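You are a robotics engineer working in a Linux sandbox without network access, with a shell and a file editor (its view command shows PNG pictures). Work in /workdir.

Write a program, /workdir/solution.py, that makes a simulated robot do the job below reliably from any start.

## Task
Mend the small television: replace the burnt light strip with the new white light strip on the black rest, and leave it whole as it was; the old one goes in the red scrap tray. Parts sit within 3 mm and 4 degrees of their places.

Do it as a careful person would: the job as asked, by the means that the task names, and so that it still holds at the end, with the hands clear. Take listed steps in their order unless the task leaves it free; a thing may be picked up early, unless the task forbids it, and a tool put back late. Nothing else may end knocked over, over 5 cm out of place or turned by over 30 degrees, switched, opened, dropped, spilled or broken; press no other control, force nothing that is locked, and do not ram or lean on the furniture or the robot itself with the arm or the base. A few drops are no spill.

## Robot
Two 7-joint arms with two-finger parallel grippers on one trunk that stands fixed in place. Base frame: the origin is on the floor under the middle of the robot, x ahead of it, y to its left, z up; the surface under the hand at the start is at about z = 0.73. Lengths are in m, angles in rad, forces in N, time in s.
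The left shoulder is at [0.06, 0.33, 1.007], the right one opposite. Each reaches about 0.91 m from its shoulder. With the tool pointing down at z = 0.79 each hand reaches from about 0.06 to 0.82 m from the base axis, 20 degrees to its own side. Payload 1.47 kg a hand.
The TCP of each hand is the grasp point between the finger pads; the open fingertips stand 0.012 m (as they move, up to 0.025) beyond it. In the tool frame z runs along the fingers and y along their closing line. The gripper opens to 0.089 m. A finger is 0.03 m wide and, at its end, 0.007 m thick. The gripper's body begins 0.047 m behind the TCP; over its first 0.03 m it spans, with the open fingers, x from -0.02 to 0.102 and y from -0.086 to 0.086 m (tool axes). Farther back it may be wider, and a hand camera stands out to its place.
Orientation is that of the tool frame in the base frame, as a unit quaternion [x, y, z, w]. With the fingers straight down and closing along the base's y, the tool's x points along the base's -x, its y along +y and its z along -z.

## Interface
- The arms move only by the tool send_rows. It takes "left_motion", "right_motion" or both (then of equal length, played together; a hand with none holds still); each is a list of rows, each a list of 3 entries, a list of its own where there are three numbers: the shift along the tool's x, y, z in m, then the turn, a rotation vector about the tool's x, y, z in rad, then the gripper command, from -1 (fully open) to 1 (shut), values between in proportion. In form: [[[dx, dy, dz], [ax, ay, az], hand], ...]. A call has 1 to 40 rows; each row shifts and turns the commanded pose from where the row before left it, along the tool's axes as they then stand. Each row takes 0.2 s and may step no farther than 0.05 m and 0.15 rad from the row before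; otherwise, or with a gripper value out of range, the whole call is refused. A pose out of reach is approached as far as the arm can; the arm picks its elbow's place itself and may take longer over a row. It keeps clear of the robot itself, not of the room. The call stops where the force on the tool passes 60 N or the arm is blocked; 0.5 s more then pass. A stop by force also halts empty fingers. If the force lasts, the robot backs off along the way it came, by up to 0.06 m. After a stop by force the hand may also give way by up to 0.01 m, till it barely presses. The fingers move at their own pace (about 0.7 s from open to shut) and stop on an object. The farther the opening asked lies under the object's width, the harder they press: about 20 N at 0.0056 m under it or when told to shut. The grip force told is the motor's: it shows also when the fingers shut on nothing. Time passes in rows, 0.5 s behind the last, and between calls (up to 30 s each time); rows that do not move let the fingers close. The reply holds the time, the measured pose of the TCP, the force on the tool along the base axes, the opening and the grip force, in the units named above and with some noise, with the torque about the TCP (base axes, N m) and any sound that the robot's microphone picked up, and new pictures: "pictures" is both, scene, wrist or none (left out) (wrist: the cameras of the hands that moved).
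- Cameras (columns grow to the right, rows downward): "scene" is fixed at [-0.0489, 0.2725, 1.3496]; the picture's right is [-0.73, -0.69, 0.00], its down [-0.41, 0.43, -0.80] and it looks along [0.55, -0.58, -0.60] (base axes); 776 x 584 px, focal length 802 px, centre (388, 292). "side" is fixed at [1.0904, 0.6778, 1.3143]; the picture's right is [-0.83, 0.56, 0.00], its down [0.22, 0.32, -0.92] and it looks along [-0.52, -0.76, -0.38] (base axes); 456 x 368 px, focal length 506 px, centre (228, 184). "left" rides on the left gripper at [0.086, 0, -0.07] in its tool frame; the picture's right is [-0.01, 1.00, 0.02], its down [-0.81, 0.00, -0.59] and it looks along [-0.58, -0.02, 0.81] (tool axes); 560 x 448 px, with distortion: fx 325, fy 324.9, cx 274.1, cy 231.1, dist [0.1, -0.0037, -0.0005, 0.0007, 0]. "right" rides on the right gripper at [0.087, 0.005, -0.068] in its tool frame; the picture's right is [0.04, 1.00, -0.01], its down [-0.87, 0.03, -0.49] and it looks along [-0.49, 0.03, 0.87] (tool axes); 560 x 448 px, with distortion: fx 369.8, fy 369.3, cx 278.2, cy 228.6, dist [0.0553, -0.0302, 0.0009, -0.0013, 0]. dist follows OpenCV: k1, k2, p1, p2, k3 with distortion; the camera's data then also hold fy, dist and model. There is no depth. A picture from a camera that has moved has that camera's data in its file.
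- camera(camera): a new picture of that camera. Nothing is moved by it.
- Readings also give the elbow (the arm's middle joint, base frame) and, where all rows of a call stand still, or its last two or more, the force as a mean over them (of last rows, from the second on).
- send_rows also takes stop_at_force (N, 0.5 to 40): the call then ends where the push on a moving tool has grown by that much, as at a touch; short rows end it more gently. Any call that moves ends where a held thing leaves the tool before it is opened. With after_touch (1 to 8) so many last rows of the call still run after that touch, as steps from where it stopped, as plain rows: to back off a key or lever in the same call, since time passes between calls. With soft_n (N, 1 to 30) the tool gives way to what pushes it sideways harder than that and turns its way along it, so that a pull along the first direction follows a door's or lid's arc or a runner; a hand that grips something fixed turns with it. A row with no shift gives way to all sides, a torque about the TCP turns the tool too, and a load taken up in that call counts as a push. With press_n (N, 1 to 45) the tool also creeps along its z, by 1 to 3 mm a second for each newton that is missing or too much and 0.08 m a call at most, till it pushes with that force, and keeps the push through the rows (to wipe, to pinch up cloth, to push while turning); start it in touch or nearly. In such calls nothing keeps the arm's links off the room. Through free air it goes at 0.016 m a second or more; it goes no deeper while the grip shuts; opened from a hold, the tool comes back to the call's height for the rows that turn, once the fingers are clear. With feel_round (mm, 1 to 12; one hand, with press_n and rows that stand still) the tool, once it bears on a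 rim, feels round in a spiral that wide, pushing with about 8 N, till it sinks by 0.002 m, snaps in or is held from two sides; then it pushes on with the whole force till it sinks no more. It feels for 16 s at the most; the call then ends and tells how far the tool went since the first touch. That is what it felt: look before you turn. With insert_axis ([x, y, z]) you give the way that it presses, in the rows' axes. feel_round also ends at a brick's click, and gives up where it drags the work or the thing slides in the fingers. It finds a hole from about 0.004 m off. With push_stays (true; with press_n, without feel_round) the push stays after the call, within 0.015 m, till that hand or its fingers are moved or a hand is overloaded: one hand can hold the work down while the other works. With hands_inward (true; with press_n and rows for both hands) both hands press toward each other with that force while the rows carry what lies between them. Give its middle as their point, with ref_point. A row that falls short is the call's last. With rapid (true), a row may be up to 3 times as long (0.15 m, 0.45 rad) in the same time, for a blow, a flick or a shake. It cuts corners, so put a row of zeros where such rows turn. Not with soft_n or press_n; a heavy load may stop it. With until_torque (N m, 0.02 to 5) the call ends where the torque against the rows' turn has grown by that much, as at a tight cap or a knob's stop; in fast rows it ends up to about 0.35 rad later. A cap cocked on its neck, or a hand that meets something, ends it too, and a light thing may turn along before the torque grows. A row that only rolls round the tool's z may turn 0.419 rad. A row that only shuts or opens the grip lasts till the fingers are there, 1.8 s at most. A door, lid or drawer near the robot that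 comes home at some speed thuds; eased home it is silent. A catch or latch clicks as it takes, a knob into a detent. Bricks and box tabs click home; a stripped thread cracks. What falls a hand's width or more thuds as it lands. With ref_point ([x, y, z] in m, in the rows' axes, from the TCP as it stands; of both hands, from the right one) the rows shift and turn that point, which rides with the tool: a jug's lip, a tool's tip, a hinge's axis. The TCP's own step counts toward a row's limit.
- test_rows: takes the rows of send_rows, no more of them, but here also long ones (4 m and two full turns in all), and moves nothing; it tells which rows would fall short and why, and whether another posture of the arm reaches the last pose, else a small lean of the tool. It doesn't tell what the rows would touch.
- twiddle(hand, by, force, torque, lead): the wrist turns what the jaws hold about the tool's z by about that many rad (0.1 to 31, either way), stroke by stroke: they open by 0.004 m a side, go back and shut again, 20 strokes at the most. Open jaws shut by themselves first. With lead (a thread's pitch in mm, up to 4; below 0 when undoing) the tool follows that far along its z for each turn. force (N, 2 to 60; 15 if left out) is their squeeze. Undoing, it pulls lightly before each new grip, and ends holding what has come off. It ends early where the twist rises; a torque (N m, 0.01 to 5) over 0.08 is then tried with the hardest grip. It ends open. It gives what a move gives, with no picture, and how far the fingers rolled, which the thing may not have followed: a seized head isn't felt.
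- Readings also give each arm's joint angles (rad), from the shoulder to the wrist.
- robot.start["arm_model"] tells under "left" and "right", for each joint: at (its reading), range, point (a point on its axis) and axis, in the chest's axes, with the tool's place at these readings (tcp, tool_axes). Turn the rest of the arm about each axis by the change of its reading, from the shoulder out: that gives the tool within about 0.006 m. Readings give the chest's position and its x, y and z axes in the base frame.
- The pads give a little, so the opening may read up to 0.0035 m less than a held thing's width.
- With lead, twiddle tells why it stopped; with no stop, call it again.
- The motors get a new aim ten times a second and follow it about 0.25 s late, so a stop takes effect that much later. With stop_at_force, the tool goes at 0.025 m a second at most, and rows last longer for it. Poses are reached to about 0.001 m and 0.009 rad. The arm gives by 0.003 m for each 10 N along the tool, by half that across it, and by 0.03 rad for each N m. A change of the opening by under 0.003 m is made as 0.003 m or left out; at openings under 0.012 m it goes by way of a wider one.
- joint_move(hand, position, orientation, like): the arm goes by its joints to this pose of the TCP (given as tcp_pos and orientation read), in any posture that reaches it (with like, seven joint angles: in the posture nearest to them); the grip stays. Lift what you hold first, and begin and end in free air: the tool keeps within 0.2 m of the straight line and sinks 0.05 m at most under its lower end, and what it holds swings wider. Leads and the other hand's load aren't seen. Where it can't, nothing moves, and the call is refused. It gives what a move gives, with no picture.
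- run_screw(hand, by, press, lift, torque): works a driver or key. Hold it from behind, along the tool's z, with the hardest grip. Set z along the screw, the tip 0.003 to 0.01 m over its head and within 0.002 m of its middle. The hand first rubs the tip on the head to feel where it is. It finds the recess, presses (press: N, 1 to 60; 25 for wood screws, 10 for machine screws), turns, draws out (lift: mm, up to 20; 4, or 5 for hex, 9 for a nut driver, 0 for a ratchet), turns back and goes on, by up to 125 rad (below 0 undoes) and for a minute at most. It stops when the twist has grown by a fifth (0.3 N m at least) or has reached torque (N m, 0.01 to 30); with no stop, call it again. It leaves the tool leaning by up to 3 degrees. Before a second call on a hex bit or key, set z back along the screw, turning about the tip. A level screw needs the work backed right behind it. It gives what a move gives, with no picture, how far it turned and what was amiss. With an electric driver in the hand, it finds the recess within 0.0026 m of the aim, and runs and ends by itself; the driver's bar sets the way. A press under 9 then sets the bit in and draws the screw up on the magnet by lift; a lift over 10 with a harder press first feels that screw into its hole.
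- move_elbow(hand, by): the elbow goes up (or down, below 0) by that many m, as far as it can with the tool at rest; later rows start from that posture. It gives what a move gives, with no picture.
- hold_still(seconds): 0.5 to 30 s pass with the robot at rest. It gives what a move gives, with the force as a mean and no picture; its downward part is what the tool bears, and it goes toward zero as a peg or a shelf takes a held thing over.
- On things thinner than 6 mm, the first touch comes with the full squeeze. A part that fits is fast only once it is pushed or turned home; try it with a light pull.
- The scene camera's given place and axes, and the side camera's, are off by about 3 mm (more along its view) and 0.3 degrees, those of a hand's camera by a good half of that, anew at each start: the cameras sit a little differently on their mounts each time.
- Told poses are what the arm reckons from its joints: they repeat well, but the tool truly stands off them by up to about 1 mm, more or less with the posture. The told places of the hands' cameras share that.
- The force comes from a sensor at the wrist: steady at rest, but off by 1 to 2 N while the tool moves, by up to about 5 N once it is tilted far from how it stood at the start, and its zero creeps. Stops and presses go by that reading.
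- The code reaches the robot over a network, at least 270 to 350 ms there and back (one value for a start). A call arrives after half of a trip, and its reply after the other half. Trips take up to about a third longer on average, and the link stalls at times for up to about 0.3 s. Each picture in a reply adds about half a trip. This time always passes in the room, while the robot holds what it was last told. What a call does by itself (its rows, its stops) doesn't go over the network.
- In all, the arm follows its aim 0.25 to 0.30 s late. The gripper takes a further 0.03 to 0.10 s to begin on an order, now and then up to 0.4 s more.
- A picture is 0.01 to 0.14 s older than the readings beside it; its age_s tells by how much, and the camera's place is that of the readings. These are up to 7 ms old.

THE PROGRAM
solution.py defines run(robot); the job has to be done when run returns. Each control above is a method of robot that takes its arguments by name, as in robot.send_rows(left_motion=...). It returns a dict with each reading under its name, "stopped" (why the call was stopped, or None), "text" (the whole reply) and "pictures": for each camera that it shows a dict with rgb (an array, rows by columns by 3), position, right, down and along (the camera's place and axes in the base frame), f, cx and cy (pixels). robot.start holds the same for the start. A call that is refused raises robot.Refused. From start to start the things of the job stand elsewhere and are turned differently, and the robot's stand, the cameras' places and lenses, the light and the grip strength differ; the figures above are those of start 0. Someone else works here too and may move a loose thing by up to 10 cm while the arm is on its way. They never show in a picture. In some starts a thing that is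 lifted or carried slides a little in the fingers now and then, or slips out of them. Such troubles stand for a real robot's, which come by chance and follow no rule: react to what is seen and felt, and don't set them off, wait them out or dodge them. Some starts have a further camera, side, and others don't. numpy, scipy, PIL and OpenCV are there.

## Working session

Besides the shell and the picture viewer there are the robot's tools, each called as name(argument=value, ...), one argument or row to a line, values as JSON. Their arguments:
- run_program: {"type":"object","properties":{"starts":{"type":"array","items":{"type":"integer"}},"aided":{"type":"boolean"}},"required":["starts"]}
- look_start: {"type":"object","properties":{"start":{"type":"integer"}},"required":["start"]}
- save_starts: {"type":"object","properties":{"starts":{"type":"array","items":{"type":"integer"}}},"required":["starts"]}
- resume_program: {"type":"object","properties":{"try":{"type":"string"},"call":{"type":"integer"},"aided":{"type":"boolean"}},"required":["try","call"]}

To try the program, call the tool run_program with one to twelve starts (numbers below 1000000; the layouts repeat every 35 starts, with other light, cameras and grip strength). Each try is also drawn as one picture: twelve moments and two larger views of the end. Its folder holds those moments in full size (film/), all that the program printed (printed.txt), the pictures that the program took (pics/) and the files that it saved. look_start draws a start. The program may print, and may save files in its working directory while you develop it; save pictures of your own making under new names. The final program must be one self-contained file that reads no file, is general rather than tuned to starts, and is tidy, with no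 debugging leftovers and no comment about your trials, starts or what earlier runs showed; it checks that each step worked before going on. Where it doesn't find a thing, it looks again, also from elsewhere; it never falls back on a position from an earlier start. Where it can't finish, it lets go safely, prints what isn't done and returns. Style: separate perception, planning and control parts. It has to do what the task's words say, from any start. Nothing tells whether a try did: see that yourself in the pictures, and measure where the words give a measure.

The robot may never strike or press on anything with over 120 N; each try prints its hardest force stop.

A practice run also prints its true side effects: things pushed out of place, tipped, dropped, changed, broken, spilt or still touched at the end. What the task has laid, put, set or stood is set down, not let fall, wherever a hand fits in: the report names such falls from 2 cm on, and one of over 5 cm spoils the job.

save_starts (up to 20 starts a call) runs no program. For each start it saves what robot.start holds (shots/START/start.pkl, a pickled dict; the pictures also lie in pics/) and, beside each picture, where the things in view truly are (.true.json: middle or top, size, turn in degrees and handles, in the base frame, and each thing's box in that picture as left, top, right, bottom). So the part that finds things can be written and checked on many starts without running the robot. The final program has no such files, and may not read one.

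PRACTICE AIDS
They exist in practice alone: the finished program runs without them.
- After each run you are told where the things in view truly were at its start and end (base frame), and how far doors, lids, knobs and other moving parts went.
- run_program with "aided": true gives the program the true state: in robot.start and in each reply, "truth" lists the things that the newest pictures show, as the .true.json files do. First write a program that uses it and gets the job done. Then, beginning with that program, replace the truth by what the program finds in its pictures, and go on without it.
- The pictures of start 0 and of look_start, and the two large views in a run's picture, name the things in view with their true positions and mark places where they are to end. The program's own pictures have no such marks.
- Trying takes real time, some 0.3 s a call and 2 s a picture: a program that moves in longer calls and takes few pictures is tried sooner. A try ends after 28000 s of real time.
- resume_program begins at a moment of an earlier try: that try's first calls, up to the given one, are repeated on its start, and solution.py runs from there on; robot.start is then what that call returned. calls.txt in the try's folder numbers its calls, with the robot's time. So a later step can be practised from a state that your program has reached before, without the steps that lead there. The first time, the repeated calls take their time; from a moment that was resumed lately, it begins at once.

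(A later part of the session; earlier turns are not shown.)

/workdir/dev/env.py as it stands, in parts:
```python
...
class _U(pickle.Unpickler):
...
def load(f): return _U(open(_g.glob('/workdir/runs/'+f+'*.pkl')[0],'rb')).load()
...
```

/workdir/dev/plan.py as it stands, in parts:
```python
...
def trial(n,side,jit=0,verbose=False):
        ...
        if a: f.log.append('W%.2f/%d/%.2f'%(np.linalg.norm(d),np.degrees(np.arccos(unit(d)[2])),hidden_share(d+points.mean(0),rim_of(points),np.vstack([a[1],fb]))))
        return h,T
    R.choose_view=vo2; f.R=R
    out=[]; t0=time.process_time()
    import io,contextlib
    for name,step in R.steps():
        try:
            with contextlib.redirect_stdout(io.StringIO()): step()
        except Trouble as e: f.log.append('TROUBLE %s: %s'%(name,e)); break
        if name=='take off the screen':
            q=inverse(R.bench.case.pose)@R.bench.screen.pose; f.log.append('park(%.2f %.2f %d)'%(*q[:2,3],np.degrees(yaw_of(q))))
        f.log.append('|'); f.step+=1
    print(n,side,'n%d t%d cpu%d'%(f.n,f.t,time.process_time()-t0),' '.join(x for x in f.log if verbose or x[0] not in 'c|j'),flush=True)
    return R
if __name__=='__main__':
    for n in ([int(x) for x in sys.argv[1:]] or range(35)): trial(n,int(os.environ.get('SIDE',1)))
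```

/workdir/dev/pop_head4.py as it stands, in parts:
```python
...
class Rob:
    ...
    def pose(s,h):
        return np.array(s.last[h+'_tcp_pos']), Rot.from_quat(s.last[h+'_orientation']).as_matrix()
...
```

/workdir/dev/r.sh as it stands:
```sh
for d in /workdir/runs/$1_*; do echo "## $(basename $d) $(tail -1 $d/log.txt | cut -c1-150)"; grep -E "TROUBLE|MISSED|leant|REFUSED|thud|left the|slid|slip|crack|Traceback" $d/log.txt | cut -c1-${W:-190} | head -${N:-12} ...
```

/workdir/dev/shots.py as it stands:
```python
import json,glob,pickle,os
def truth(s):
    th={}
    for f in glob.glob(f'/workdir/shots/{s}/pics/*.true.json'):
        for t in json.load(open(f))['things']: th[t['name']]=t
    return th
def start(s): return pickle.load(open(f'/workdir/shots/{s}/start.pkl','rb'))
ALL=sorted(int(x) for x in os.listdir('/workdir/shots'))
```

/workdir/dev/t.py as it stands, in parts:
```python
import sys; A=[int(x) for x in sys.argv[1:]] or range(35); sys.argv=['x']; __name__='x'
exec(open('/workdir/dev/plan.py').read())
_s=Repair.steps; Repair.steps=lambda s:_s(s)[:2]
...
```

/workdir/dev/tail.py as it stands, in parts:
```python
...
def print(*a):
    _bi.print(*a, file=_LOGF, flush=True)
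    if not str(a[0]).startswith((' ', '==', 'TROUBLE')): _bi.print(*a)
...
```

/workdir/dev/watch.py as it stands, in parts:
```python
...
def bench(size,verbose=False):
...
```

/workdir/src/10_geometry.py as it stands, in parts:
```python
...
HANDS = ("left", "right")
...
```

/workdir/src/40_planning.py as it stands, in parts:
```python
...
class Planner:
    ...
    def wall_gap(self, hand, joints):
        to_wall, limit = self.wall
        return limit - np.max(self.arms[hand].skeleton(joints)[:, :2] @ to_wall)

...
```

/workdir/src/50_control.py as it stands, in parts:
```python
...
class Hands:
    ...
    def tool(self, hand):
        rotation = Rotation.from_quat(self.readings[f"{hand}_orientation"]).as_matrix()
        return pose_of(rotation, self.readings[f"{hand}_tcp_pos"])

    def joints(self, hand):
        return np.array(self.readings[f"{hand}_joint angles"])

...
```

run_program(
  starts=[75,76,89,62,110,111,145,146],
  aided=true,
)

```text
start 75: the program ran to its end; ended at 528 s after 251 calls; force stops 0; side effects: none; picture: runs/049_start75/film.png
truly, at the start (base frame, m): small television case middle [0.576, -0.046, 0.745], turned -103.0 degrees; white light strip middle [0.402, 0.085, 0.742], turned -121.0 degrees; silver-framed screen middle [0.576, -0.046, 0.774], turned -103.0 degrees; scrap top [0.338, -0.249, 0.73], turned -102.0 degrees; black rest middle [0.399, 0.061, 0.732], turned -106.0 degrees; red scrap tray middle [0.338, -0.249, 0.737], turned -102.0 degrees; backlight leaflet middle [0.822, -0.012, 0.85], turned -99.0 degrees
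truly, at the end (base frame, m): small television case middle [0.577, -0.043, 0.745], turned -103.0 degrees; white light strip middle [0.615, -0.053, 0.743], turned -103.0 degrees; silver-framed screen middle [0.577, -0.043, 0.774], turned -103.0 degrees; burnt light strip middle [0.337, -0.252, 0.735], turned -102.0 degrees; scrap top [0.338, -0.249, 0.73], turned -102.0 degrees; red scrap tray middle [0.338, -0.249, 0.737], turned -102.0 degrees; black rest middle [0.399, 0.06, 0.732], turned -106.0 degrees
Couldn't put back the diffuser: the diffuser isn't between the fingers.
END call 251 t527 cpu 42

start 76: the program ran to its end; ended at 546 s after 250 calls; force stops 0; side effects: none; picture: runs/049_start76/film.png
truly, at the start (base frame, m): small television case middle [0.487, 0.049, 0.742], turned -89.0 degrees; white light strip middle [0.334, 0.058, 0.738], turned -94.0 degrees; silver-framed screen middle [0.487, 0.049, 0.77], turned -89.0 degrees; scrap top [0.323, -0.28, 0.726], turned -101.0 degrees; red scrap tray middle [0.323, -0.28, 0.733], turned -101.0 degrees; black rest middle [0.334, 0.058, 0.728], turned -94.0 degrees; backlight leaflet middle [0.707, -0.035, 0.849], turned -86.0 degrees
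truly, at the end (base frame, m): small television case middle [0.49, 0.045, 0.742], turned -88.0 degrees; white light strip middle [0.45, 0.044, 0.739], turned -88.0 degrees; silver-framed screen middle [0.49, 0.045, 0.77], turned -88.0 degrees; burnt light strip middle [0.323, -0.282, 0.731], turned -101.0 degrees; scrap top [0.323, -0.281, 0.726], turned -101.0 degrees; red scrap tray middle [0.323, -0.281, 0.733], turned -101.0 degrees
Couldn't put back the screen: the screen isn't between the fingers.
END call 250 t546 cpu 38

start 89: the program ran to its end; ended at 537 s after 259 calls; force stops 0; side effects: none; picture: runs/049_start89/film.png
truly, at the start (base frame, m): small television case middle [0.678, 0.132, 0.759], turned -72.0 degrees; white light strip middle [0.464, 0.151, 0.756], turned 112.0 degrees; silver-framed screen middle [0.678, 0.132, 0.787], turned -72.0 degrees; scrap top [0.566, -0.189, 0.743], turned -83.0 degrees; red scrap tray middle [0.566, -0.189, 0.751], turned -83.0 degrees; black rest middle [0.48, 0.151, 0.745], turned -64.0 degrees
truly, at the end (base frame, m): small television case middle [0.684, 0.131, 0.759], turned -72.0 degrees; white light strip middle [0.647, 0.119, 0.756], turned 109.0 degrees; silver-framed screen middle [0.684, 0.131, 0.787], turned -72.0 degrees; burnt light strip middle [0.567, -0.19, 0.748], turned -83.0 degrees; scrap top [0.566, -0.189, 0.743], turned -83.0 degrees; red scrap tray middle [0.566, -0.189, 0.751], turned -83.0 degrees; black rest middle [0.48, 0.151, 0.745], turned -64.0 degrees
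END call 259 t537 cpu 40

start 62: the program ran to its end; ended at 431 s after 218 calls; force stops 0; side effects: none; picture: runs/049_start62/film.png
truly, at the start (base frame, m): small television case middle [0.682, 0.142, 0.752], turned -78.0 degrees; white light strip middle [0.53, 0.17, 0.749], turned -79.0 degrees; silver-framed screen middle [0.682, 0.142, 0.779], turned -78.0 degrees; scrap top [0.59, -0.103, 0.737], turned -77.0 degrees; red scrap tray middle [0.59, -0.103, 0.744], turned -77.0 degrees; black rest middle [0.517, 0.187, 0.739], turned -69.0 degrees
truly, at the end (base frame, m): small television case middle [0.682, 0.142, 0.752], turned -78.0 degrees; white light strip middle [0.718, 0.149, 0.75], turned -78.0 degrees; silver-framed screen middle [0.682, 0.142, 0.779], turned -78.0 degrees; burnt light strip middle [0.591, -0.102, 0.742], turned -77.0 degrees; scrap top [0.59, -0.103, 0.737], turned -77.0 degrees; black rest middle [0.517, 0.187, 0.739], turned -69.0 degrees; red scrap tray middle [0.59, -0.103, 0.744], turned -77.0 degrees
END call 218 t431 cpu 31

start 110: the program ran to its end; ended at 526 s after 245 calls; force stops 0; side effects: none; picture: runs/049_start110/film.png
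truly, at the start (base frame, m): small television case middle [0.576, -0.046, 0.745], turned -103.0 degrees; white light strip middle [0.402, 0.085, 0.742], turned -121.0 degrees; silver-framed screen middle [0.576, -0.046, 0.774], turned -103.0 degrees; scrap top [0.338, -0.249, 0.73], turned -102.0 degrees; black rest middle [0.399, 0.061, 0.732], turned -106.0 degrees; red scrap tray middle [0.338, -0.249, 0.737], turned -102.0 degrees; backlight leaflet middle [0.822, -0.012, 0.85], turned -99.0 degrees
truly, at the end (base frame, m): small television case middle [0.577, -0.045, 0.745], turned -103.0 degrees; white light strip middle [0.615, -0.055, 0.743], turned -103.0 degrees; silver-framed screen middle [0.577, -0.045, 0.774], turned -103.0 degrees; burnt light strip middle [0.338, -0.248, 0.735], turned -101.0 degrees; scrap top [0.338, -0.249, 0.73], turned -102.0 degrees; red scrap tray middle [0.338, -0.249, 0.737], turned -102.0 degrees
END call 245 t526 cpu 29

start 111: the program ran to its end; ended at 470 s after 231 calls; force stops 0; side effects: none; picture: runs/049_start111/film.png
truly, at the start (base frame, m): small television case middle [0.487, 0.049, 0.742], turned -89.0 degrees; white light strip middle [0.334, 0.058, 0.738], turned -94.0 degrees; silver-framed screen middle [0.487, 0.049, 0.77], turned -89.0 degrees; scrap top [0.323, -0.28, 0.726], turned -101.0 degrees; backlight leaflet middle [0.707, -0.035, 0.849], turned -86.0 degrees; red scrap tray middle [0.323, -0.28, 0.733], turned -101.0 degrees; black rest middle [0.334, 0.058, 0.728], turned -94.0 degrees; yellow cloth middle [0.895, 0.473, 0.744], its own corners [[0.863, 0.393, 0.723], [0.884, 0.469, 0.723], [0.988, 0.556, 0.723], [0.843, 0.473, 0.723]],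 18% lying open
truly, at the end (base frame, m): small television case middle [0.487, 0.048, 0.742], turned -88.0 degrees; white light strip middle [0.448, 0.047, 0.739], turned -88.0 degrees; silver-framed screen middle [0.487, 0.048, 0.77], turned -88.0 degrees; burnt light strip middle [0.323, -0.279, 0.731], turned -100.0 degrees; scrap top [0.323, -0.28, 0.726], turned -101.0 degrees; red scrap tray middle [0.323, -0.28, 0.733], turned -101.0 degrees
END call 231 t470 cpu 39

start 145: the program ran to its end; ended at 477 s after 236 calls; force stops 0; side effects: none; picture: runs/049_start145/film.png
truly, at the start (base frame, m): small television case middle [0.576, -0.046, 0.745], turned -103.0 degrees; white light strip middle [0.402, 0.085, 0.742], turned -121.0 degrees; silver-framed screen middle [0.576, -0.046, 0.774], turned -103.0 degrees; scrap top [0.338, -0.249, 0.73], turned -102.0 degrees; red scrap tray middle [0.338, -0.249, 0.737], turned -102.0 degrees; black rest middle [0.399, 0.061, 0.732], turned -106.0 degrees
truly, at the end (base frame, m): small television case middle [0.578, -0.037, 0.745], turned -105.0 degrees; white light strip middle [0.615, -0.047, 0.743], turned -105.0 degrees; silver-framed screen middle [0.578, -0.037, 0.774], turned -105.0 degrees; burnt light strip middle [0.339, -0.251, 0.735], turned -102.0 degrees; scrap top [0.338, -0.249, 0.73], turned -102.0 degrees; red scrap tray middle [0.338, -0.249, 0.737], turned -102.0 degrees; black rest middle [0.399, 0.061, 0.732], turned -106.0 degrees
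END call 236 t477 cpu 33

start 146: the program ran to its end; ended at 638 s after 333 calls; force stops 0; side effects: none; picture: runs/049_start146/film.png
truly, at the start (base frame, m): small television case middle [0.487, 0.049, 0.742], turned -89.0 degrees; white light strip middle [0.334, 0.058, 0.738], turned -94.0 degrees; silver-framed screen middle [0.487, 0.049, 0.77], turned -89.0 degrees; scrap top [0.323, -0.28, 0.726], turned -101.0 degrees; black rest middle [0.334, 0.058, 0.728], turned -94.0 degrees; red scrap tray middle [0.323, -0.28, 0.733], turned -101.0 degrees; backlight leaflet middle [0.707, -0.035, 0.849], turned -86.0 degrees
truly, at the end (base frame, m): small television case middle [0.493, 0.049, 0.742], turned -88.0 degrees; white light strip middle [0.454, 0.047, 0.739], turned -88.0 degrees; silver-framed screen middle [0.493, 0.049, 0.77], turned -88.0 degrees; burnt light strip middle [0.323, -0.279, 0.731], turned -101.0 degrees; scrap top [0.323, -0.281, 0.726], turned -101.0 degrees; red scrap tray middle [0.323, -0.281, 0.733], turned -101.0 degrees
Couldn't find the television: it can't be measured from here.
Couldn't put back the screen: something lies where the screen is to go.
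END call 333 t638 cpu 43
```

```bash
cd /workdir; N=10 sh dev/r.sh 049 | grep -v "MISSED screen.* 0.79  \]"; grep -H leant runs/049*/log.txt; grep -E "TROUBLE|gap|WALL|Trace" /tmp/pA.txt /tmp/pB.txt | cut -c1-330; wc -l /tmp/pA.txt /tmp/pB.txt
```

```text
## 049_start110 END call 245 t526 cpu 29
scr 32.0, scr 0.1, dif 0.7, pos 0.4, pos 0.5, bur 0.5, new 0.2, pos 6.2, pos 6.7, pos 6.3, pos 5.9, pos 5.8, dif 0.3, scr 1.7, 
## 049_start111 END call 231 t470 cpu 39
scr 30.2, scr -3.0, dif -2.6, pos 0.3, pos 0.4, bur -3.0, new 0.0, pos 3.5, pos 3.6, dif 0.6, scr 1.3, 
## 049_start145 END call 236 t477 cpu 33
     MISSED scrap tray [ 0.3399 -0.2495  0.7466] [-11.5  -0.    0. ] size 1.0474 n104 0.49 moved [ 0. -0.  0.] 
scr 39.2, scr 1.5, dif 1.9, pos 0.1, pos 0.2, bur 2.8, new -0.4, pos 2.9, pos 2.0, dif 1.5, scr 1.4, 
## 049_start146 END call 333 t638 cpu 43
TROUBLE find the television -> it can't be measured from here
TROUBLE put back the screen -> something lies where the screen is to go
     MISSED screen [0.4524 0.3067 0.7571] [91.8  0.2  0.8] size 1.0411 n91 0.50 moved [-2.8 -1.3 -2.8] ERR [-2.8 -0.2  5. ] -0.2
scr 32.4, scr 1.6, dif 2.0, pos -0.0, pos 0.5, bur 0.8, new 0.2, pos 5.8, pos 4.7, dif 1.4, scr 4.2, scr 8.1, scr 8.8, scr 10.2, scr 16.1, scr 11.0, scr 15.7, scr 15.8, scr 11.6, scr 15.8, scr 10.5, scr 6.9, scr 1.5, 
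## 049_start62 END call 218 t431 cpu 31
     MISSED screen [0.6817 0.1436 0.844 ] [12.6  0.7 -0.5] size 0.9815 n103 0.57 moved [-0.2  0.2  3.9] ERR [-0.1 -0.5  3.8] 0.6
     MISSED screen [0.6814 0.1527 0.8371] [11.7  1.7  0.4] size 0.9815 n117 0.64 moved [-0.   5.  -3.8] ERR [-0.2  8.9 -3.2] -0.3
scr 33.8, scr 0.1, dif 0.7, pos 0.1, pos 0.1, bur -0.3, new -0.2, pos -0.4, pos -0.5, dif 1.8, scr 0.3, 
## 049_start75 END call 251 t527 cpu 42
     MISSED new strip [ 0.6163 -0.0552  0.7749] [-9.9  0.7 -2. ] size 1.0370 n32 0.44 moved [ 3.4 -1.5 -2.1] ERR [ 3.3 -1.1  0.9] 8.1
  174 send_ r16 t377 p[0.4695, -0.16, 0.8255] F[-0.3, -0.3, 0.1] w0.0000 q3=0.21 q7=-0.93 ['stopped in row 11 (right hand): the held thing left the tool; the commanded pose is now the measur
TROUBLE put back the diffuser -> the diffuser isn't between the fingers
scr 33.8, scr 2.1, dif 0.8, pos 0.3, pos 0.3, bur 1.3, new 0.0, pos 4.0, pos 2.4, dif 0.7, dif 3.0, scr 0.3, 
## 049_start76 END call 250 t546 cpu 38
  208 send_ l21 t461 p[0.4361, 0.2055, 0.8489] F[-0.2, 0.2, 0.3] w0.0000 q3=0.08 q7=0.18 ['stopped in row 7 (left hand): the held thing left the tool; the commanded pose is now the measured 
TROUBLE put back the screen -> the screen isn't between the fingers
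scr 34.1, scr 2.1, dif 1.3, pos 0.1, pos 0.2, bur 1.5, new -0.1, pos 5.7, pos 6.0, dif 1.2, scr 1.0, 
## 049_start89 END call 259 t537 cpu 40
     MISSED screen [0.6836 0.1351 0.8247] [17.9 -0.1  0.5] size 1.0270 n113 0.66 moved [ 0.1 -0.2 -0.4] ERR [-0.4  2.3  0.8] 0.9
     MISSED screen [0.6812 0.1313 0.8315] [19.1 -1.9  1.9] size 1.0270 n128 0.70 moved [-0.9 -1.   2.5] ERR [-3.5 -1.4  7.7] 2.1
     MISSED screen [0.6859 0.1362 0.8249] [17.9 -0.2 -0.2] size 1.0270 n108 0.60 moved [ 0.1  0.3 -0.6] ERR [-0.1  2.2  1. ] -0.1
     MISSED screen [0.6834 0.1327 0.8315] [19.2 -2.1  1.2] size 1.0270 n124 0.67 moved [-0.6 -0.8  1.7] ERR [-3.2 -1.2  7.6] 1.2
     MISSED screen [0.686  0.1376 0.8226] [17.7 -0.4  0.6] size 1.0270 n110 0.64 moved [-0.1  1.  -0.6] ERR [-1.1  2.7  0.8] 0.7
     MISSED screen [0.6836 0.1339 0.8293] [18.9 -2.2  2. ] size 1.0270 n128 0.72 moved [-0.8 -0.9  2.2] ERR [-4.1 -0.8  7.4] 1.9
     MISSED screen [0.6839 0.1353 0.8222] [16.8  1.1 -0.3] size 1.0270 n113 0.66 moved [ 1.5  0.7 -1.7] ERR [ 0.2  3.3 -0.7] -0.2
     MISSED screen [0.6836 0.1345 0.8233] [17.   0.9 -0.2] size 1.0270 n114 0.68 moved [-0.7 -1.3  2. ] ERR [-0.2  2.5  0.4] -0.0
scr 36.2, scr 3.1, dif 2.5, pos 0.2, pos 0.7, bur 1.7, new -0.2, pos 5.4, pos 5.3, dif -2.1, scr 21.8, scr 23.3, scr 3.3, 
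/tmp/pA.txt:9 1 n113 t211 cpu20 WALL [L 180/0] [L 90/0] park(0.02 0.28 74) [L 90/0] [L -90/0] [L -67/-8] [L -90/-8] TROUBLE put the burnt strip in the scrap tray: the left hand has no free way
/tmp/pA.txt:33 1 n206 t345 cpu18 WALL [L -90/0] [L 90/0] park(-0.05 0.27 89) [L 90/0] [L -90/0] [L -90/0] [R -90/0] [L -90/0] [L -90/0] [L -90/0] W0.47/55/0.33 [L 90/0] W0.54/26/0.42 [L 90/0] [L 90/0]
/tmp/pB.txt:9 -1 n112 t209 cpu19 WALL [L 180/0] [L 90/0] park(0.02 0.28 74) [L 90/0] [L -90/0] [L -90/-8] [L -90/-8] TROUBLE put the burnt strip in the scrap tray: the left hand has no free way
/tmp/pB.txt:33 -1 n206 t344 cpu19 WALL [L -90/0] [L 90/0] park(-0.05 0.27 89) [L 90/0] [L -90/0] [L -90/0] [R -90/0] [L -90/0] [L -90/0] [L -90/0] W0.47/55/0.33 [L 90/0] W0.54/26/0.42 [L 90/0] [L 90/0]
   35 /tmp/pA.txt
   35 /tmp/pB.txt
   70 total
```

```bash
cd /workdir && awk '/== step 12/{f=1} f' runs/049_start146/log.txt | cut -c1-200 | head -130
```

```text
== step 12 put back the screen: call 199 t431 cpu 39
  200 send_ l1 t433 p[0.411, 0.0438, 0.8654] F[-0.2, 0.1, -0.1] w0.0308 q3=0.26 q7=-0.86 
  201 send_ l2 t435 p[0.4111, 0.0437, 0.8653] F[-0.15, 0.19, -0.09] w0.0360 q3=0.26 q7=-0.86 
  202 joint l t437 p[0.4552, 0.2278, 0.8657] F[0.0, 0.4, 0.1] w0.0360 q3=0.04 q7=0.27 
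  203 send_ l2 t438 p[0.4547, 0.2272, 0.8286] F[0.0, 0.2, 0.0] w0.0360 q3=0.04 q7=0.27 
  204 send_ r2 t440 p[0.5719, -0.1019, 1.0599] F[0.7, -0.7, -0.2] w0.0360 q3=0.02 q7=-1.89 
  205 look right
     saw diffuser [0.4911 0.0488 0.7727] [ 1.6  0.3 -0.1] size 1.0411 n254 1.00 moved [ 0.9 -0.6  1.3] ERR [ 1.2 -0.2 -1.2] -0.4
  206 look left
     saw screen [0.4553 0.3084 0.7534] [91.  -1.1 -0.2] size 1.0411 n98 1.00 moved [1.9 1.1 1.7] ERR [2.4 0.1 1.3] 0.0
  207 send_ l2 t443 p[0.4567, 0.2283, 0.7901] F[0.0, 0.4, 0.0] w0.0360 q3=0.04 q7=0.25 
  208 send_ l17 t447 p[0.4569, 0.2281, 0.7686] F[0.1, 0.5, 0.6] w0.0360 q3=0.04 q7=0.25 ['touch']
  209 send_ l1 t448 p[0.4567, 0.2279, 0.7698] F[-0.1, 0.5, 0.1] w0.0360 q3=0.04 q7=0.25 
  210 send_ l2 t450 p[0.4569, 0.2279, 0.7698] F[0.0, 0.58, 0.41] w0.0144 q3=0.04 q7=0.25 
  211 send_ l21 t455 p[0.4107, 0.0467, 0.845] F[0.1, 0.2, -3.2] w0.0144 q3=0.23 q7=-0.83 
  212 look right
     saw screen [0.4902 0.0516 0.8275] [ 1.6  1.3 -0.1] size 1.0411 n215 1.00 moved [-0.7  2.5 -0.7] ERR [ 0.6  0.6 -0.6] 0.6
  213 send_ l3 t457 p[0.4115, 0.0441, 0.8289] F[-0.2, 0.5, -3.6] w0.0140 q3=0.23 q7=-0.83 
  214 look right
     saw screen [0.4909 0.0486 0.8106] [ 1.3  0.  -0.2] size 1.0411 n205 1.00 moved [ 0.1 -0.   0.9] ERR [ 1.   0.5 -0.5] 0.3
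  215 send_ l1 t459 p[0.4112, 0.0441, 0.8254] F[0.1, 0.1, -3.5] w0.0140 q3=0.23 q7=-0.83 
  216 look right
     saw screen [0.4908 0.0487 0.8079] [ 1.3 -0.2 -0.6] size 1.0411 n203 0.99 moved [-0.1 -0.   0.9] ERR [0.8 0.5 0.8] 0.3
  217 send_ l1 t460 p[0.412, 0.0434, 0.823] F[-0.1, 0.3, -3.5] w0.0140 q3=0.23 q7=-0.80 
  218 send_ l19 t464 p[0.4109, 0.0433, 0.8056] F[-0.3, 0.6, -1.3] w0.0140 q3=0.23 q7=-0.79 ['touch']
     short screen 4.2
  219 send_ l5 t466 p[0.4115, 0.0437, 0.8237] F[-0.2, 0.4, -3.4] w0.0140 q3=0.23 q7=-0.81 
  220 send_ l1 t467 p[0.4126, 0.0444, 0.8269] F[-0.3, 0.4, -3.3] w0.0140 q3=0.23 q7=-0.81 
  221 look right
     saw screen [0.4923 0.0496 0.8102] [ 1.6 -0.1 -0.5] size 1.0411 n205 0.99 moved [-0.4  0.3  0.4] ERR [1.2 0.4 1.1] -0.4
  222 send_ l1 t469 p[0.4132, 0.0438, 0.8239] F[0.0, 0.4, -3.1] w0.0140 q3=0.23 q7=-0.80 
  223 look right
     saw screen [0.4924 0.0494 0.8077] [ 1.6 -0.2 -0.4] size 1.0411 n202 1.00 moved [-0.5  0.4  0.7] ERR [0.4 0.3 2.7] -0.4
  224 send_ l1 t470 p[0.4133, 0.042, 0.8221] F[-1.2, -0.4, -2.5] w0.0140 q3=0.23 q7=-0.79 
  225 send_ l19 t473 p[0.4136, 0.0432, 0.808] F[-0.2, 0.7, -2.1] w0.0140 q3=0.23 q7=-0.79 ['touch']
     short screen 8.1
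  226 send_ l4 t475 p[0.4133, 0.0431, 0.8223] F[-0.1, 0.4, -3.4] w0.0140 q3=0.23 q7=-0.79 
  227 send_ l1 t476 p[0.4102, 0.043, 0.8257] F[1.1, 0.4, -3.3] w0.0140 q3=0.24 q7=-0.79 
  228 look right
     saw screen [0.4896 0.0491 0.8101] [ 1.8 -0.3 -0.2] size 1.0411 n203 1.00 moved [0.3 0.2 0.3] ERR [0.5 0.  3. ] -0.2
  229 send_ l1 t478 p[0.4097, 0.0434, 0.8232] F[1.4, 0.1, -2.3] w0.0140 q3=0.23 q7=-0.78 
  230 look right
     saw screen [0.4895 0.049  0.8086] [ 1.6  0.2 -0.4] size 1.0411 n203 1.00 moved [0.3 0.1 0.9] ERR [ 0.5 -0.1  2.5] -0.4
  231 send_ l1 t479 p[0.41, 0.0438, 0.8208] F[1.8, 0.5, -2.0] w0.0140 q3=0.23 q7=-0.77 
  232 send_ l19 t482 p[0.4092, 0.0426, 0.8078] F[0.4, 0.2, -1.0] w0.0140 q3=0.23 q7=-0.77 ['touch']
     short screen 8.8
  233 send_ l4 t484 p[0.409, 0.0431, 0.821] F[-0.3, 0.7, -3.3] w0.0140 q3=0.24 q7=-0.78 
  234 send_ l1 t485 p[0.4114, 0.0449, 0.8253] F[-0.3, 0.0, -3.5] w0.0140 q3=0.24 q7=-0.79 
  235 look right
     saw screen [0.4912 0.0505 0.8101] [ 1.4 -0.4  0. ] size 1.0411 n204 1.00 moved [ 0.2 -0.1  0.2] ERR [ 1.1 -0.5  3. ] -0.6
  236 send_ l1 t486 p[0.4108, 0.0444, 0.8217] F[-1.0, 0.3, -2.6] w0.0140 q3=0.23 q7=-0.78 
  237 look right
     saw screen [0.4904 0.0503 0.8073] [ 1.6 -0.2 -0.2] size 1.0411 n201 1.00 moved [-0.5 -0.2  0.3] ERR [0.4 0.3 3.2] -0.4
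  238 send_ l1 t488 p[0.4113, 0.0449, 0.8208] F[-0.8, -0.4, -2.8] w0.0140 q3=0.23 q7=-0.78 
  239 send_ l19 t491 p[0.4111, 0.044, 0.8086] F[0.1, -0.6, -2.8] w0.0144 q3=0.23 q7=-0.76 ['touch']
     short screen 10.2
  240 send_ l4 t492 p[0.4115, 0.0453, 0.8211] F[-0.2, 0.4, -3.5] w0.0144 q3=0.23 q7=-0.77 
  241 send_ l1 t494 p[0.411, 0.0402, 0.8242] F[-0.2, 0.5, -3.4] w0.0144 q3=0.24 q7=-0.76 
  242 look right
     saw screen [0.4906 0.0467 0.8098] [ 1.8 -0.3 -0.2] size 1.0411 n199 1.00 moved [-0.3  0.  -0.2] ERR [ 0.5 -0.3  3.7] -0.2
  243 send_ l1 t495 p[0.4117, 0.0401, 0.8204] F[-0.1, 0.3, -3.3] w0.0144 q3=0.24 q7=-0.76 
  244 look right
     saw screen [0.4914 0.0458 0.807 ] [ 1.3 -0.  -0.3] size 1.0411 n194 1.00 moved [ 0.2 -0.5  0.4] ERR [ 0.4 -0.3  3.9] 0.3
  245 send_ l1 t497 p[0.4118, 0.0409, 0.8192] F[-0.7, 0.4, -3.0] w0.0144 q3=0.23 q7=-0.75 
  246 send_ l19 t499 p[0.411, 0.0408, 0.8135] F[-0.7, 0.6, -2.4] w0.0144 q3=0.23 q7=-0.73 ['touch']
     short screen 16.1
  247 send_ l2 t500 p[0.4117, 0.0407, 0.8205] F[-0.5, 0.6, -3.4] w0.0140 q3=0.24 q7=-0.74 
  248 send_ l1 t501 p[0.4125, 0.0444, 0.8228] F[-1.6, 0.5, -2.8] w0.0140 q3=0.23 q7=-0.76 
  249 look right
     saw screen [0.4924 0.0501 0.8094] [ 1.3 -0.1  0.1] size 1.0411 n203 1.00 moved [-0.3 -0.6 -0.3] ERR [0.4 0.2 4.3] 0.3
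  250 send_ l1 t502 p[0.4132, 0.0439, 0.8211] F[-2.8, 0.3, -2.0] w0.0140 q3=0.23 q7=-0.77 
  251 look right
     saw screen [0.493  0.0496 0.8076] [ 1.2 -0.2 -0. ] size 1.0411 n198 1.00 moved [-0.1 -0.5  0.3] ERR [ 1.  -0.5  4.5] 0.2
  252 send_ l1 t504 p[0.4129, 0.0441, 0.8196] F[-3.3, 0.0, -1.9] w0.0140 q3=0.23 q7=-0.76 
  253 send_ l19 t507 p[0.4129, 0.0444, 0.8084] F[-0.3, 0.4, -3.2] w0.0140 q3=0.23 q7=-0.74 ['touch']
     short screen 11.0
  254 send_ l3 t508 p[0.4136, 0.0449, 0.82] F[-0.4, 0.8, -3.3] w0.0140 q3=0.23 q7=-0.75 
  255 send_ l1 t509 p[0.4102, 0.0403, 0.8231] F[1.4, 0.3, -3.6] w0.0140 q3=0.24 q7=-0.74 
  256 look right
     saw screen [0.4903 0.0472 0.8095] [ 1.8 -0.1 -0.1] size 1.0411 n200 1.00 moved [ 0.7  0.3 -0.3] ERR [1.2 0.1 4.4] -0.2
  257 send_ l1 t511 p[0.4098, 0.04, 0.821] F[2.2, 0.5, -2.5] w0.0140 q3=0.24 q7=-0.74 
  258 look right
     saw screen [0.4896 0.0466 0.8081] [ 1.9  0.3 -0.2] size 1.0411 n199 1.00 moved [ 0.1 -0.1  0.7] ERR [ 0.7 -0.4  4. ] -0.1
  259 send_ l1 t513 p[0.4094, 0.0406, 0.8196] F[2.5, 0.2, -2.3] w0.0140 q3=0.24 q7=-0.74 
  260 send_ l19 t515 p[0.4088, 0.0406, 0.8129] F[0.1, 0.8, -1.4] w0.0140 q3=0.23 q7=-0.72 ['touch']
     short screen 15.7
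  261 send_ l2 t516 p[0.4086, 0.0407, 0.8201] F[0.1, 0.4, -3.5] w0.0140 q3=0.24 q7=-0.74 
  262 send_ l1 t517 p[0.4125, 0.0401, 0.8229] F[-2.5, 0.6, -3.4] w0.0140 q3=0.24 q7=-0.75 
  263 look right
     saw screen [0.4924 0.0461 0.8095] [ 1.2 -0.4  0.1] size 1.0411 n192 1.00 moved [-0.3 -0.3 -0. ] ERR [1.3 0.1 4.4] 0.2
  264 send_ l1 t519 p[0.4135, 0.041, 0.82] F[-1.5, 0.6, -3.7] w0.0140 q3=0.24 q7=-0.74 
  265 look right
     saw screen [0.4932 0.0472 0.8072] [ 1.7 -0.   0.1] size 1.0411 n187 1.00 moved [-0.  -0.1  0.4] ERR [1.2 0.3 5.1] -0.3
  266 send_ l1 t520 p[0.4133, 0.0404, 0.8192] F[-0.6, 0.2, -3.3] w0.0140 q3=0.24 q7=-0.74 
  267 send_ l19 t523 p[0.413, 0.0405, 0.8127] F[-0.4, 0.7, -2.2] w0.0140 q3=0.23 q7=-0.72 ['touch']
     short screen 15.8
  268 send_ l2 t524 p[0.4131, 0.0404, 0.8196] F[-0.3, 0.6, -3.2] w0.0140 q3=0.24 q7=-0.75 
  269 send_ l1 t525 p[0.4105, 0.0441, 0.8225] F[1.6, -0.2, -4.0] w0.0140 q3=0.24 q7=-0.75 
  270 look right
     saw screen [0.4902 0.0508 0.8093] [ 1.7 -0.4  0.2] size 1.0411 n202 1.00 moved [ 0.5  0.2 -0.4] ERR [ 1.1 -0.2  5.2] -0.3
  271 send_ l1 t527 p[0.4097, 0.0446, 0.82] F[0.8, 0.8, -3.3] w0.0140 q3=0.24 q7=-0.73 
  272 look right
     saw screen [0.4897 0.0512 0.8072] [ 1.8 -0.   0.2] size 1.0411 n199 1.00 moved [0.4 0.2 0. ] ERR [0.7 0.2 5.1] -0.2
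  273 send_ l1 t528 p[0.409, 0.0448, 0.8188] F[2.2, 1.1, -2.8] w0.0140 q3=0.24 q7=-0.74 
  274 send_ l19 t531 p[0.4091, 0.0444, 0.8085] F[0.7, 0.4, -1.8] w0.0140 q3=0.24 q7=-0.73 ['touch']
     short screen 11.6
  275 send_ l3 t532 p[0.4087, 0.044, 0.8202] F[-0.5, 0.7, -3.0] w0.0140 q3=0.24 q7=-0.74 
  276 send_ l1 t533 p[0.4105, 0.0427, 0.8218] F[-1.2, 0.8, -3.0] w0.0140 q3=0.24 q7=-0.74 
  277 look right
     saw screen [0.4907 0.0489 0.8089] [ 1.5  0.  -0.1] size 1.0411 n200 1.00 moved [-0.2  0.1 -0.6] ERR [ 0.7 -0.1  4.8] -0.5
  278 send_ l1 t535 p[0.4105, 0.0426, 0.8202] F[-0.8, 0.7, -2.9] w0.0140 q3=0.24 q7=-0.74 
  279 look right
     saw screen [0.4904 0.0488 0.8072] [ 1.6  0.1 -0.1] size 1.0411 n198 1.00 moved [-0.4 -0.1  0.1] ERR [ 0.5 -0.2  5.1] -0.4
  280 send_ l1 t537 p[0.4112, 0.0427, 0.8189] F[-2.0, 0.6, -2.6] w0.0140 q3=0.24 q7=-0.74 
  281 send_ l19 t539 p[0.4111, 0.0427, 0.8131] F[-0.5, 0.7, -3.1] w0.0140 q3=0.24 q7=-0.73 ['touch']
     short screen 15.8
  282 send_ l2 t540 p[0.4117, 0.042, 0.8199] F[-0.4, 0.6, -3.3] w0.0140 q3=0.24 q7=-0.74 
  283 send_ l20 t545 p[0.4606, 0.2284, 0.8053] F[-0.5, 0.3, -3.2] w0.0140 q3=0.03 q7=0.23 
  284 send_ l1 t546 p[0.461, 0.2286, 0.8051] F[-0.3, 0.7, -3.3] w0.0140 q3=0.03 q7=0.23 
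  285 send_ l31 t551 p[0.4619, 0.2279, 0.7765] F[-0.4, 0.5, -1.1] w0.0140 q3=0.03 q7=0.26 ['touch']
     short screen 10.5
TROUBLE put back the screen -> something lies where the screen is to go
Couldn't put back the screen: something lies where the screen is to go.
  286 send_ l10 t553 p[0.4617, 0.2283, 0.7745] F[-0.2, 0.9, -1.5] w0.0140 q3=0.03 q7=0.26 ['touch']
     short screen 6.9
  287 send_ l2 t555 p[0.4619, 0.228, 0.7746] F[-0.34, 0.73, -0.36] w0.0360 q3=0.03 q7=0.24 
  288 send_ l3 t556 p[0.4617, 0.228, 0.8347] F[-0.5, 0.6, 0.0] w0.0360 q3=0.04 q7=0.24 
  289 send_ l1 t557 p[0.4619, 0.2275, 0.8655] F[-0.4, 0.8, 0.0] w0.0360 q3=0.04 q7=0.24 
  290 joint l t560 p[0.3518, 0.402, 1.0602] F[-0.2, 0.7, 0.4] w0.0360 q3=-0.01 q7=0.01 
  291 joint r t562 p[0.3596, -0.3359, 1.0608] F[1.0, -0.6, -0.6] w0.0360 q3=-0.02 q7=-1.57 
```

View /workdir/runs/049_start146/film.png

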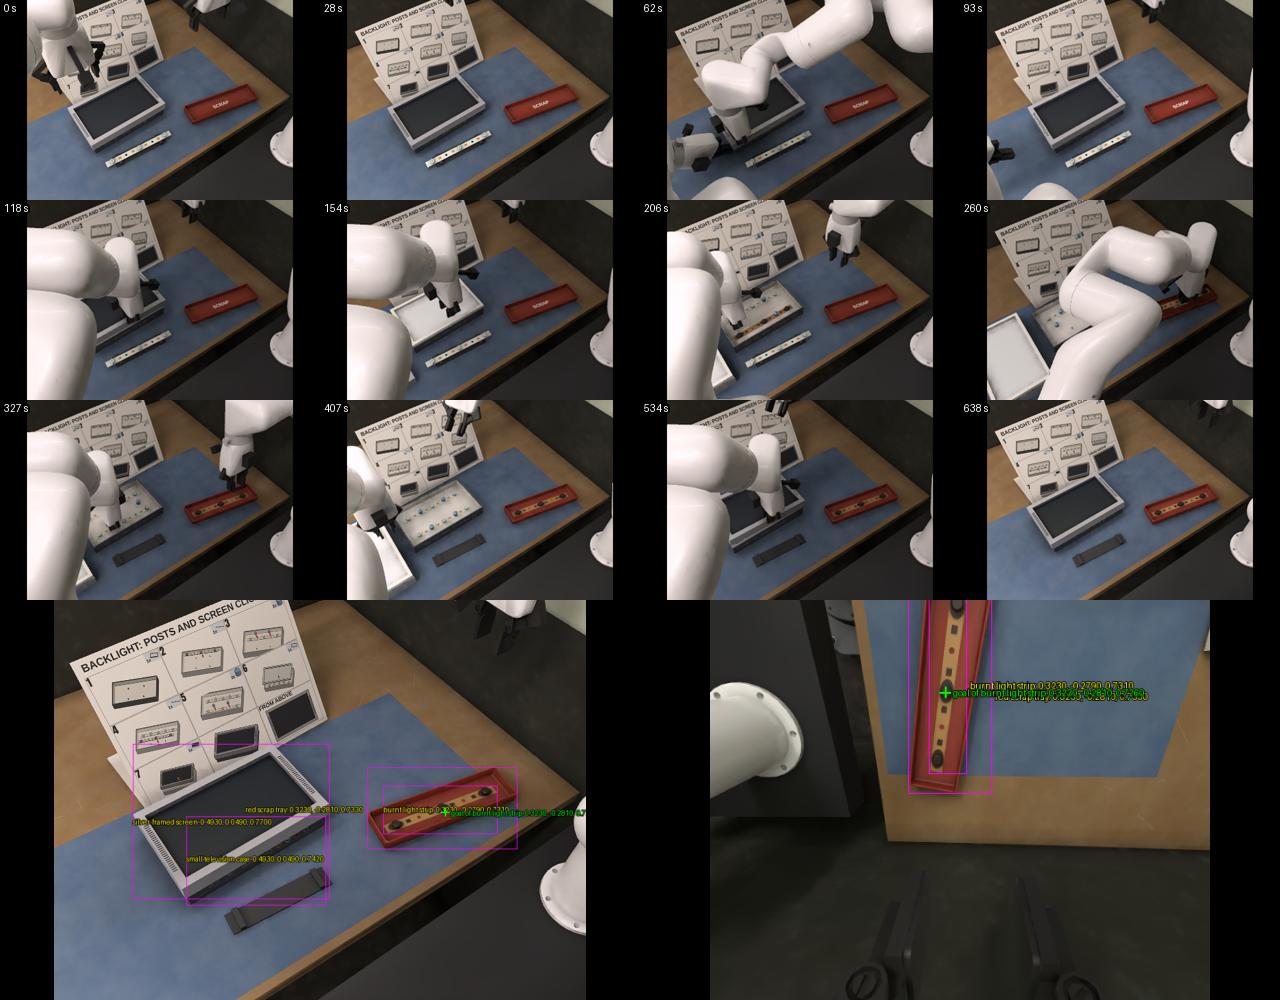

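```bash
cd /workdir; sed -n 1,32p runs/049_start146/log.txt | cut -c1-190; cat > /tmp/a.py <<'E'
exec(open('/workdir/dev/env.py').read())
import os,re
for d in sorted(_g.glob('/workdir/runs/04[689]_*')):
    n=os.path.basename(d)
    R=load(n+'/state1_')
    for f in sorted(_g.glob(d+'/v*.pkl')):
        t=[t for t in _U(open(f,'rb')).load()['truth'] if 'screen' in t['name']]
        if t: break
    t=t[0]
    print(n,'scale %.4f true %.4f  err%% %.2f  z err %.1f'%(R.bench.screen.scale,max(t['size'])/0.2654,100*(R.bench.screen.scale/(max(t['size'])/0.2654)-1),1000*(R.bench.screen.pose[2,3]-t['foot_top_z'][1])))
E
python /tmp/a.py
```

```text
== step 0 find the television: call 0 t0 cpu 1
     saw screen [0.4927 0.0491 0.79  ] [1.2 0.  0. ] size 1.0336 n218 0.96 moved [ 0.9 -2.8  0. ] 
     saw screen [0.4872 0.0481 0.79  ] [1.5 0.  0. ] size 1.0294 n147 0.98 moved [-0.9  4.9  0. ] 
     saw screen [0.4871 0.0509 0.79  ] [ 1.6  0.  -0. ] size 1.0227 n256 0.88 moved [-1.  -2.2 -0. ] 
     saw screen [0.4845 0.0583 0.79  ] [1.2 0.  0. ] size 1.0224 n248 1.00 moved [ 1.4 -4.8  0. ] 
  1 joint l t7 p[0.4292, 0.0734, 1.074] F[0.2, 0.2, 0.2] w0.0888 q3=-0.13 q7=-2.52 
  2 look left
  3 send_ l6 t11 p[0.3019, 0.0731, 1.2012] F[0.3, -0.1, 0.2] w0.0888 q3=0.01 q7=-2.33 
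  4 look left
     saw screen [0.4872 0.0498 0.79  ] [1.6 0.  0. ] size 1.0269 n180 0.75 moved [-0.5 -1.6  0. ] ERR [0.2 0.8 5.5] 0.6
     saw screen [0.4872 0.0497 0.79  ] [ 1.6 -0.   0. ] size 1.0316 n229 0.99 moved [ 0.7 -0.5  0. ] ERR [0.2 0.7 4.9] 0.6
     saw screen [0.4879 0.0497 0.7885] [1.6 0.  0. ] size 1.0323 n412 0.87 moved [ 0.6 -0.1 -1.2] ERR [0.9 0.7 3.6] 0.6
  5 look scene
TROUBLE find the television -> it can't be measured from here
Couldn't find the television: it can't be measured from here.
  6 joint l t15 p[0.3516, 0.402, 1.0672] F[0.3, -0.3, 0.1] w0.0888 q3=0.00 q7=-1.57 
  7 joint r t17 p[0.3597, -0.3363, 1.0675] F[0.0, 0.0, 0.1] w0.0888 q3=0.01 q7=-1.57 
== step 0 find the television: call 7 t17 cpu 7
     saw screen [0.4872 0.0498 0.79  ] [1.6 0.  0. ] size 1.0269 n180 0.75 moved [-0.9  1.7  0. ] ERR [0.2 0.8 5.5] 0.6
     saw screen [0.4872 0.0497 0.79  ] [ 1.6 -0.  -0. ] size 1.0316 n229 0.99 moved [ 0.4 -2.2  0. ] ERR [0.2 0.7 4.9] 0.6
     saw screen [0.4927 0.0491 0.79  ] [1.2 0.  0. ] size 1.0337 n220 0.97 moved [ 0.9 -2.8  0. ] ERR [5.7 0.1 4.9] 0.2
  8 joint r t24 p[0.5047, 0.0368, 1.0075] F[0.2, -0.3, 0.0] w0.0888 q3=0.03 q7=0.70 
  9 look right
  10 send_ r6 t27 p[0.5045, -0.0913, 1.1338] F[0.3, 0.0, 0.2] w0.0888 q3=-0.04 q7=0.49 
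  11 look right
     saw screen [0.4876 0.0483 0.79  ] [ 1.4  0.  -0. ] size 1.0217 n220 1.00 moved [-2.8  0.5  0. ] ERR [ 0.6 -0.7  5.5] 0.4
     saw screen [0.4872 0.0463 0.79  ] [ 1.4 -0.  -0. ] size 1.0250 n195 1.00 moved [ 1.8 -1.4  0. ] ERR [ 0.2 -2.7  5.5] 0.4
     saw screen [0.4855 0.0484 0.7843] [ 1.4  0.  -0. ] size 1.0411 n434 1.00 moved [ 0.4 -0.2  0.8] ERR [-1.5 -0.6 -0.8] 0.4
  12 look scene
== step 1 find the new strip and the scrap tray: call 12 t27 cpu 11
     saw new strip [0.3356 0.0573 0.7386] [-4.1 -0.1 -0.2] size 1.0411 n519 0.76 moved [-0. -0.  0.] ERR [ 1.6 -0.7  3.6] -0.1
     saw scrap tray [ 0.3201 -0.2796  0.7437] [-10.6   0.   -0. ] size 1.0226 n192 0.71 moved [0.6 2.2 0. ] 
046_start51 scale 1.0038 true 1.0136  err% -0.96  z err 4.6
046_start52 scale 0.9962 true 1.0023  err% -0.60  z err 1.0
046_start55 scale 0.9662 true 0.9683  err% -0.22  z err 0.3
046_start57 scale 0.9469 true 0.9495  err% -0.28  z err 1.1
046_start58 scale 1.0854 true 1.0814  err% 0.37  z err -0.5
046_start60 scale 1.0578 true 1.0550  err% 0.27  z err -0.9
046_start61 scale 0.9528 true 0.9495  err% 0.34  z err 0.6
046_start62 scale 0.9831 true 0.9834  err% -0.03  z err -0.3
046_start64 scale 0.9542 true 0.9533  err% 0.09  z err -1.9
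046_start66 scale 0.9267 true 0.9269  err% -0.02  z err -0.2
046_start68 scale 1.0187 true 1.0173  err% 0.14  z err -0.8
046_start69 scale 1.0382 true 1.0437  err% -0.53  z err 1.5
048_start64 scale 0.9540 true 0.9533  err% 0.08  z err -0.1
048_start75 scale 1.0365 true 1.0362  err% 0.03  z err -1.2
048_start76 scale 1.0451 true 1.0362  err% 0.86  z err -3.1
048_start77 scale 0.9809 true 0.9834  err% -0.26  z err 0.9
048_start78 scale 0.9375 true 0.9344  err% 0.33  z err 0.2
048_start81 scale 0.9856 true 0.9872  err% -0.16  z err -0.0
048_start86 scale 1.0092 true 1.0136  err% -0.43  z err 2.3
048_start87 scale 1.0048 true 1.0023  err% 0.25  z err -1.5
048_start88 scale 0.9930 true 0.9947  err% -0.17  z err -0.1
048_start89 scale 1.0282 true 1.0173  err% 1.07  z err -2.3
048_start90 scale 0.9771 true 0.9683  err% 0.91  z err -2.9
048_start91 scale 0.9537 true 0.9533  err% 0.04  z err -0.8
049_start110 scale 1.0375 true 1.0362  err% 0.13  z err -0.7
049_start111 scale 1.0307 true 1.0362  err% -0.53  z err 3.4
049_start145 scale 1.0384 true 1.0362  err% 0.22  z err -1.9
049_start146 scale 1.0411 true 1.0362  err% 0.47  z err -0.7
049_start62 scale 0.9815 true 0.9834  err% -0.20  z err 0.3
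049_start75 scale 1.0370 true 1.0362  err% 0.08  z err -1.4
049_start76 scale 1.0416 true 1.0362  err% 0.53  z err -1.5
049_start89 scale 1.0270 true 1.0173  err% 0.95  z err -1.8
```

```bash
cd /workdir && cat > /tmp/b.py <<'E'
import sys; sys.argv=['x']
src=open('/workdir/dev/plan.py').read().replace("if __name__=='__main__':","if 0:").replace("except Trouble as e: f.log","except Trouble as e: import traceback; traceback.print_exc(); f.log")
exec(src)
R=trial(9,1,verbose=True)
for h in HANDS: print(h,R.hands.tool(h)[:3,3],R.hands.joints(h), R.planner.wall_gap(h,R.hands.joints(h)))
print(R.bench.tray.pose[:3,3],R.bench.case.pose[:3,3],R.hold)
E
python /tmp/b.py 2>&1 | cut -c1-400 | tail -40
```

```text
Traceback (most recent call last):
  File "<string>", line 65, in trial
  File "/workdir/src/70_job.py", line 155, in scrap_old_strip
    if not self.is_scrapped():
           ~~~~~~~~~~~~~~~~^^
  File "/workdir/src/70_job.py", line 162, in is_scrapped
    self.inspect(strip)
    ~~~~~~~~~~~~^^^^^^^
  File "/workdir/src/60_skills.py", line 158, in inspect
    view = self.view_of(part.corners(margin=0.015))
  File "/workdir/src/60_skills.py", line 100, in view_of
    return self.look_from(*self.choose_view(points, **wishes))
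           ~~~~~~~~~~~~~~^^^^^^^^^^^^^^^^^^^^^^^^^^^^^^^^^^^^^
  File "/workdir/src/60_skills.py", line 96, in look_from
    self.travel(hand, tool)
    ~~~~~~~~~~~^^^^^^^^^^^^
  File "/workdir/src/60_skills.py", line 56, in travel
    required(route, f"the {hand} hand has no free way")
    ~~~~~~~~^^^^^^^^^^^^^^^^^^^^^^^^^^^^^^^^^^^^^^^^^^^
  File "/workdir/src/60_skills.py", line 19, in required
    raise Trouble(complaint)
Trouble: the left hand has no free way
9 1 n113 t211 cpu20 jl cl cl cs | | WALL jr cl [L 180/0] jr cl [L 90/0] cl park(0.02 0.28 74) | cl jl cl [L 90/0] cl | jl cl | jl cl [L -90/0] cl cl | cl [L -67/-8] cl cl | jr cr cl [L -90/-8] jr cl cl jl jl cl TROUBLE put the burnt strip in the scrap tray: the left hand has no free way
left [ 0.4785 -0.173   0.8307] [ 1.0814  0.6451  0.      1.7745 -1.49    0.8405  2.2421] 0.19426902804185078
right [ 0.5367 -0.2731  1.0961] [ 0.1181  0.0099  0.      1.6598  0.0001  1.4719 -0.0002] 0.0009929976692031883
[ 0.577  -0.16    0.7595] [0.713  0.171  0.7759] None
```

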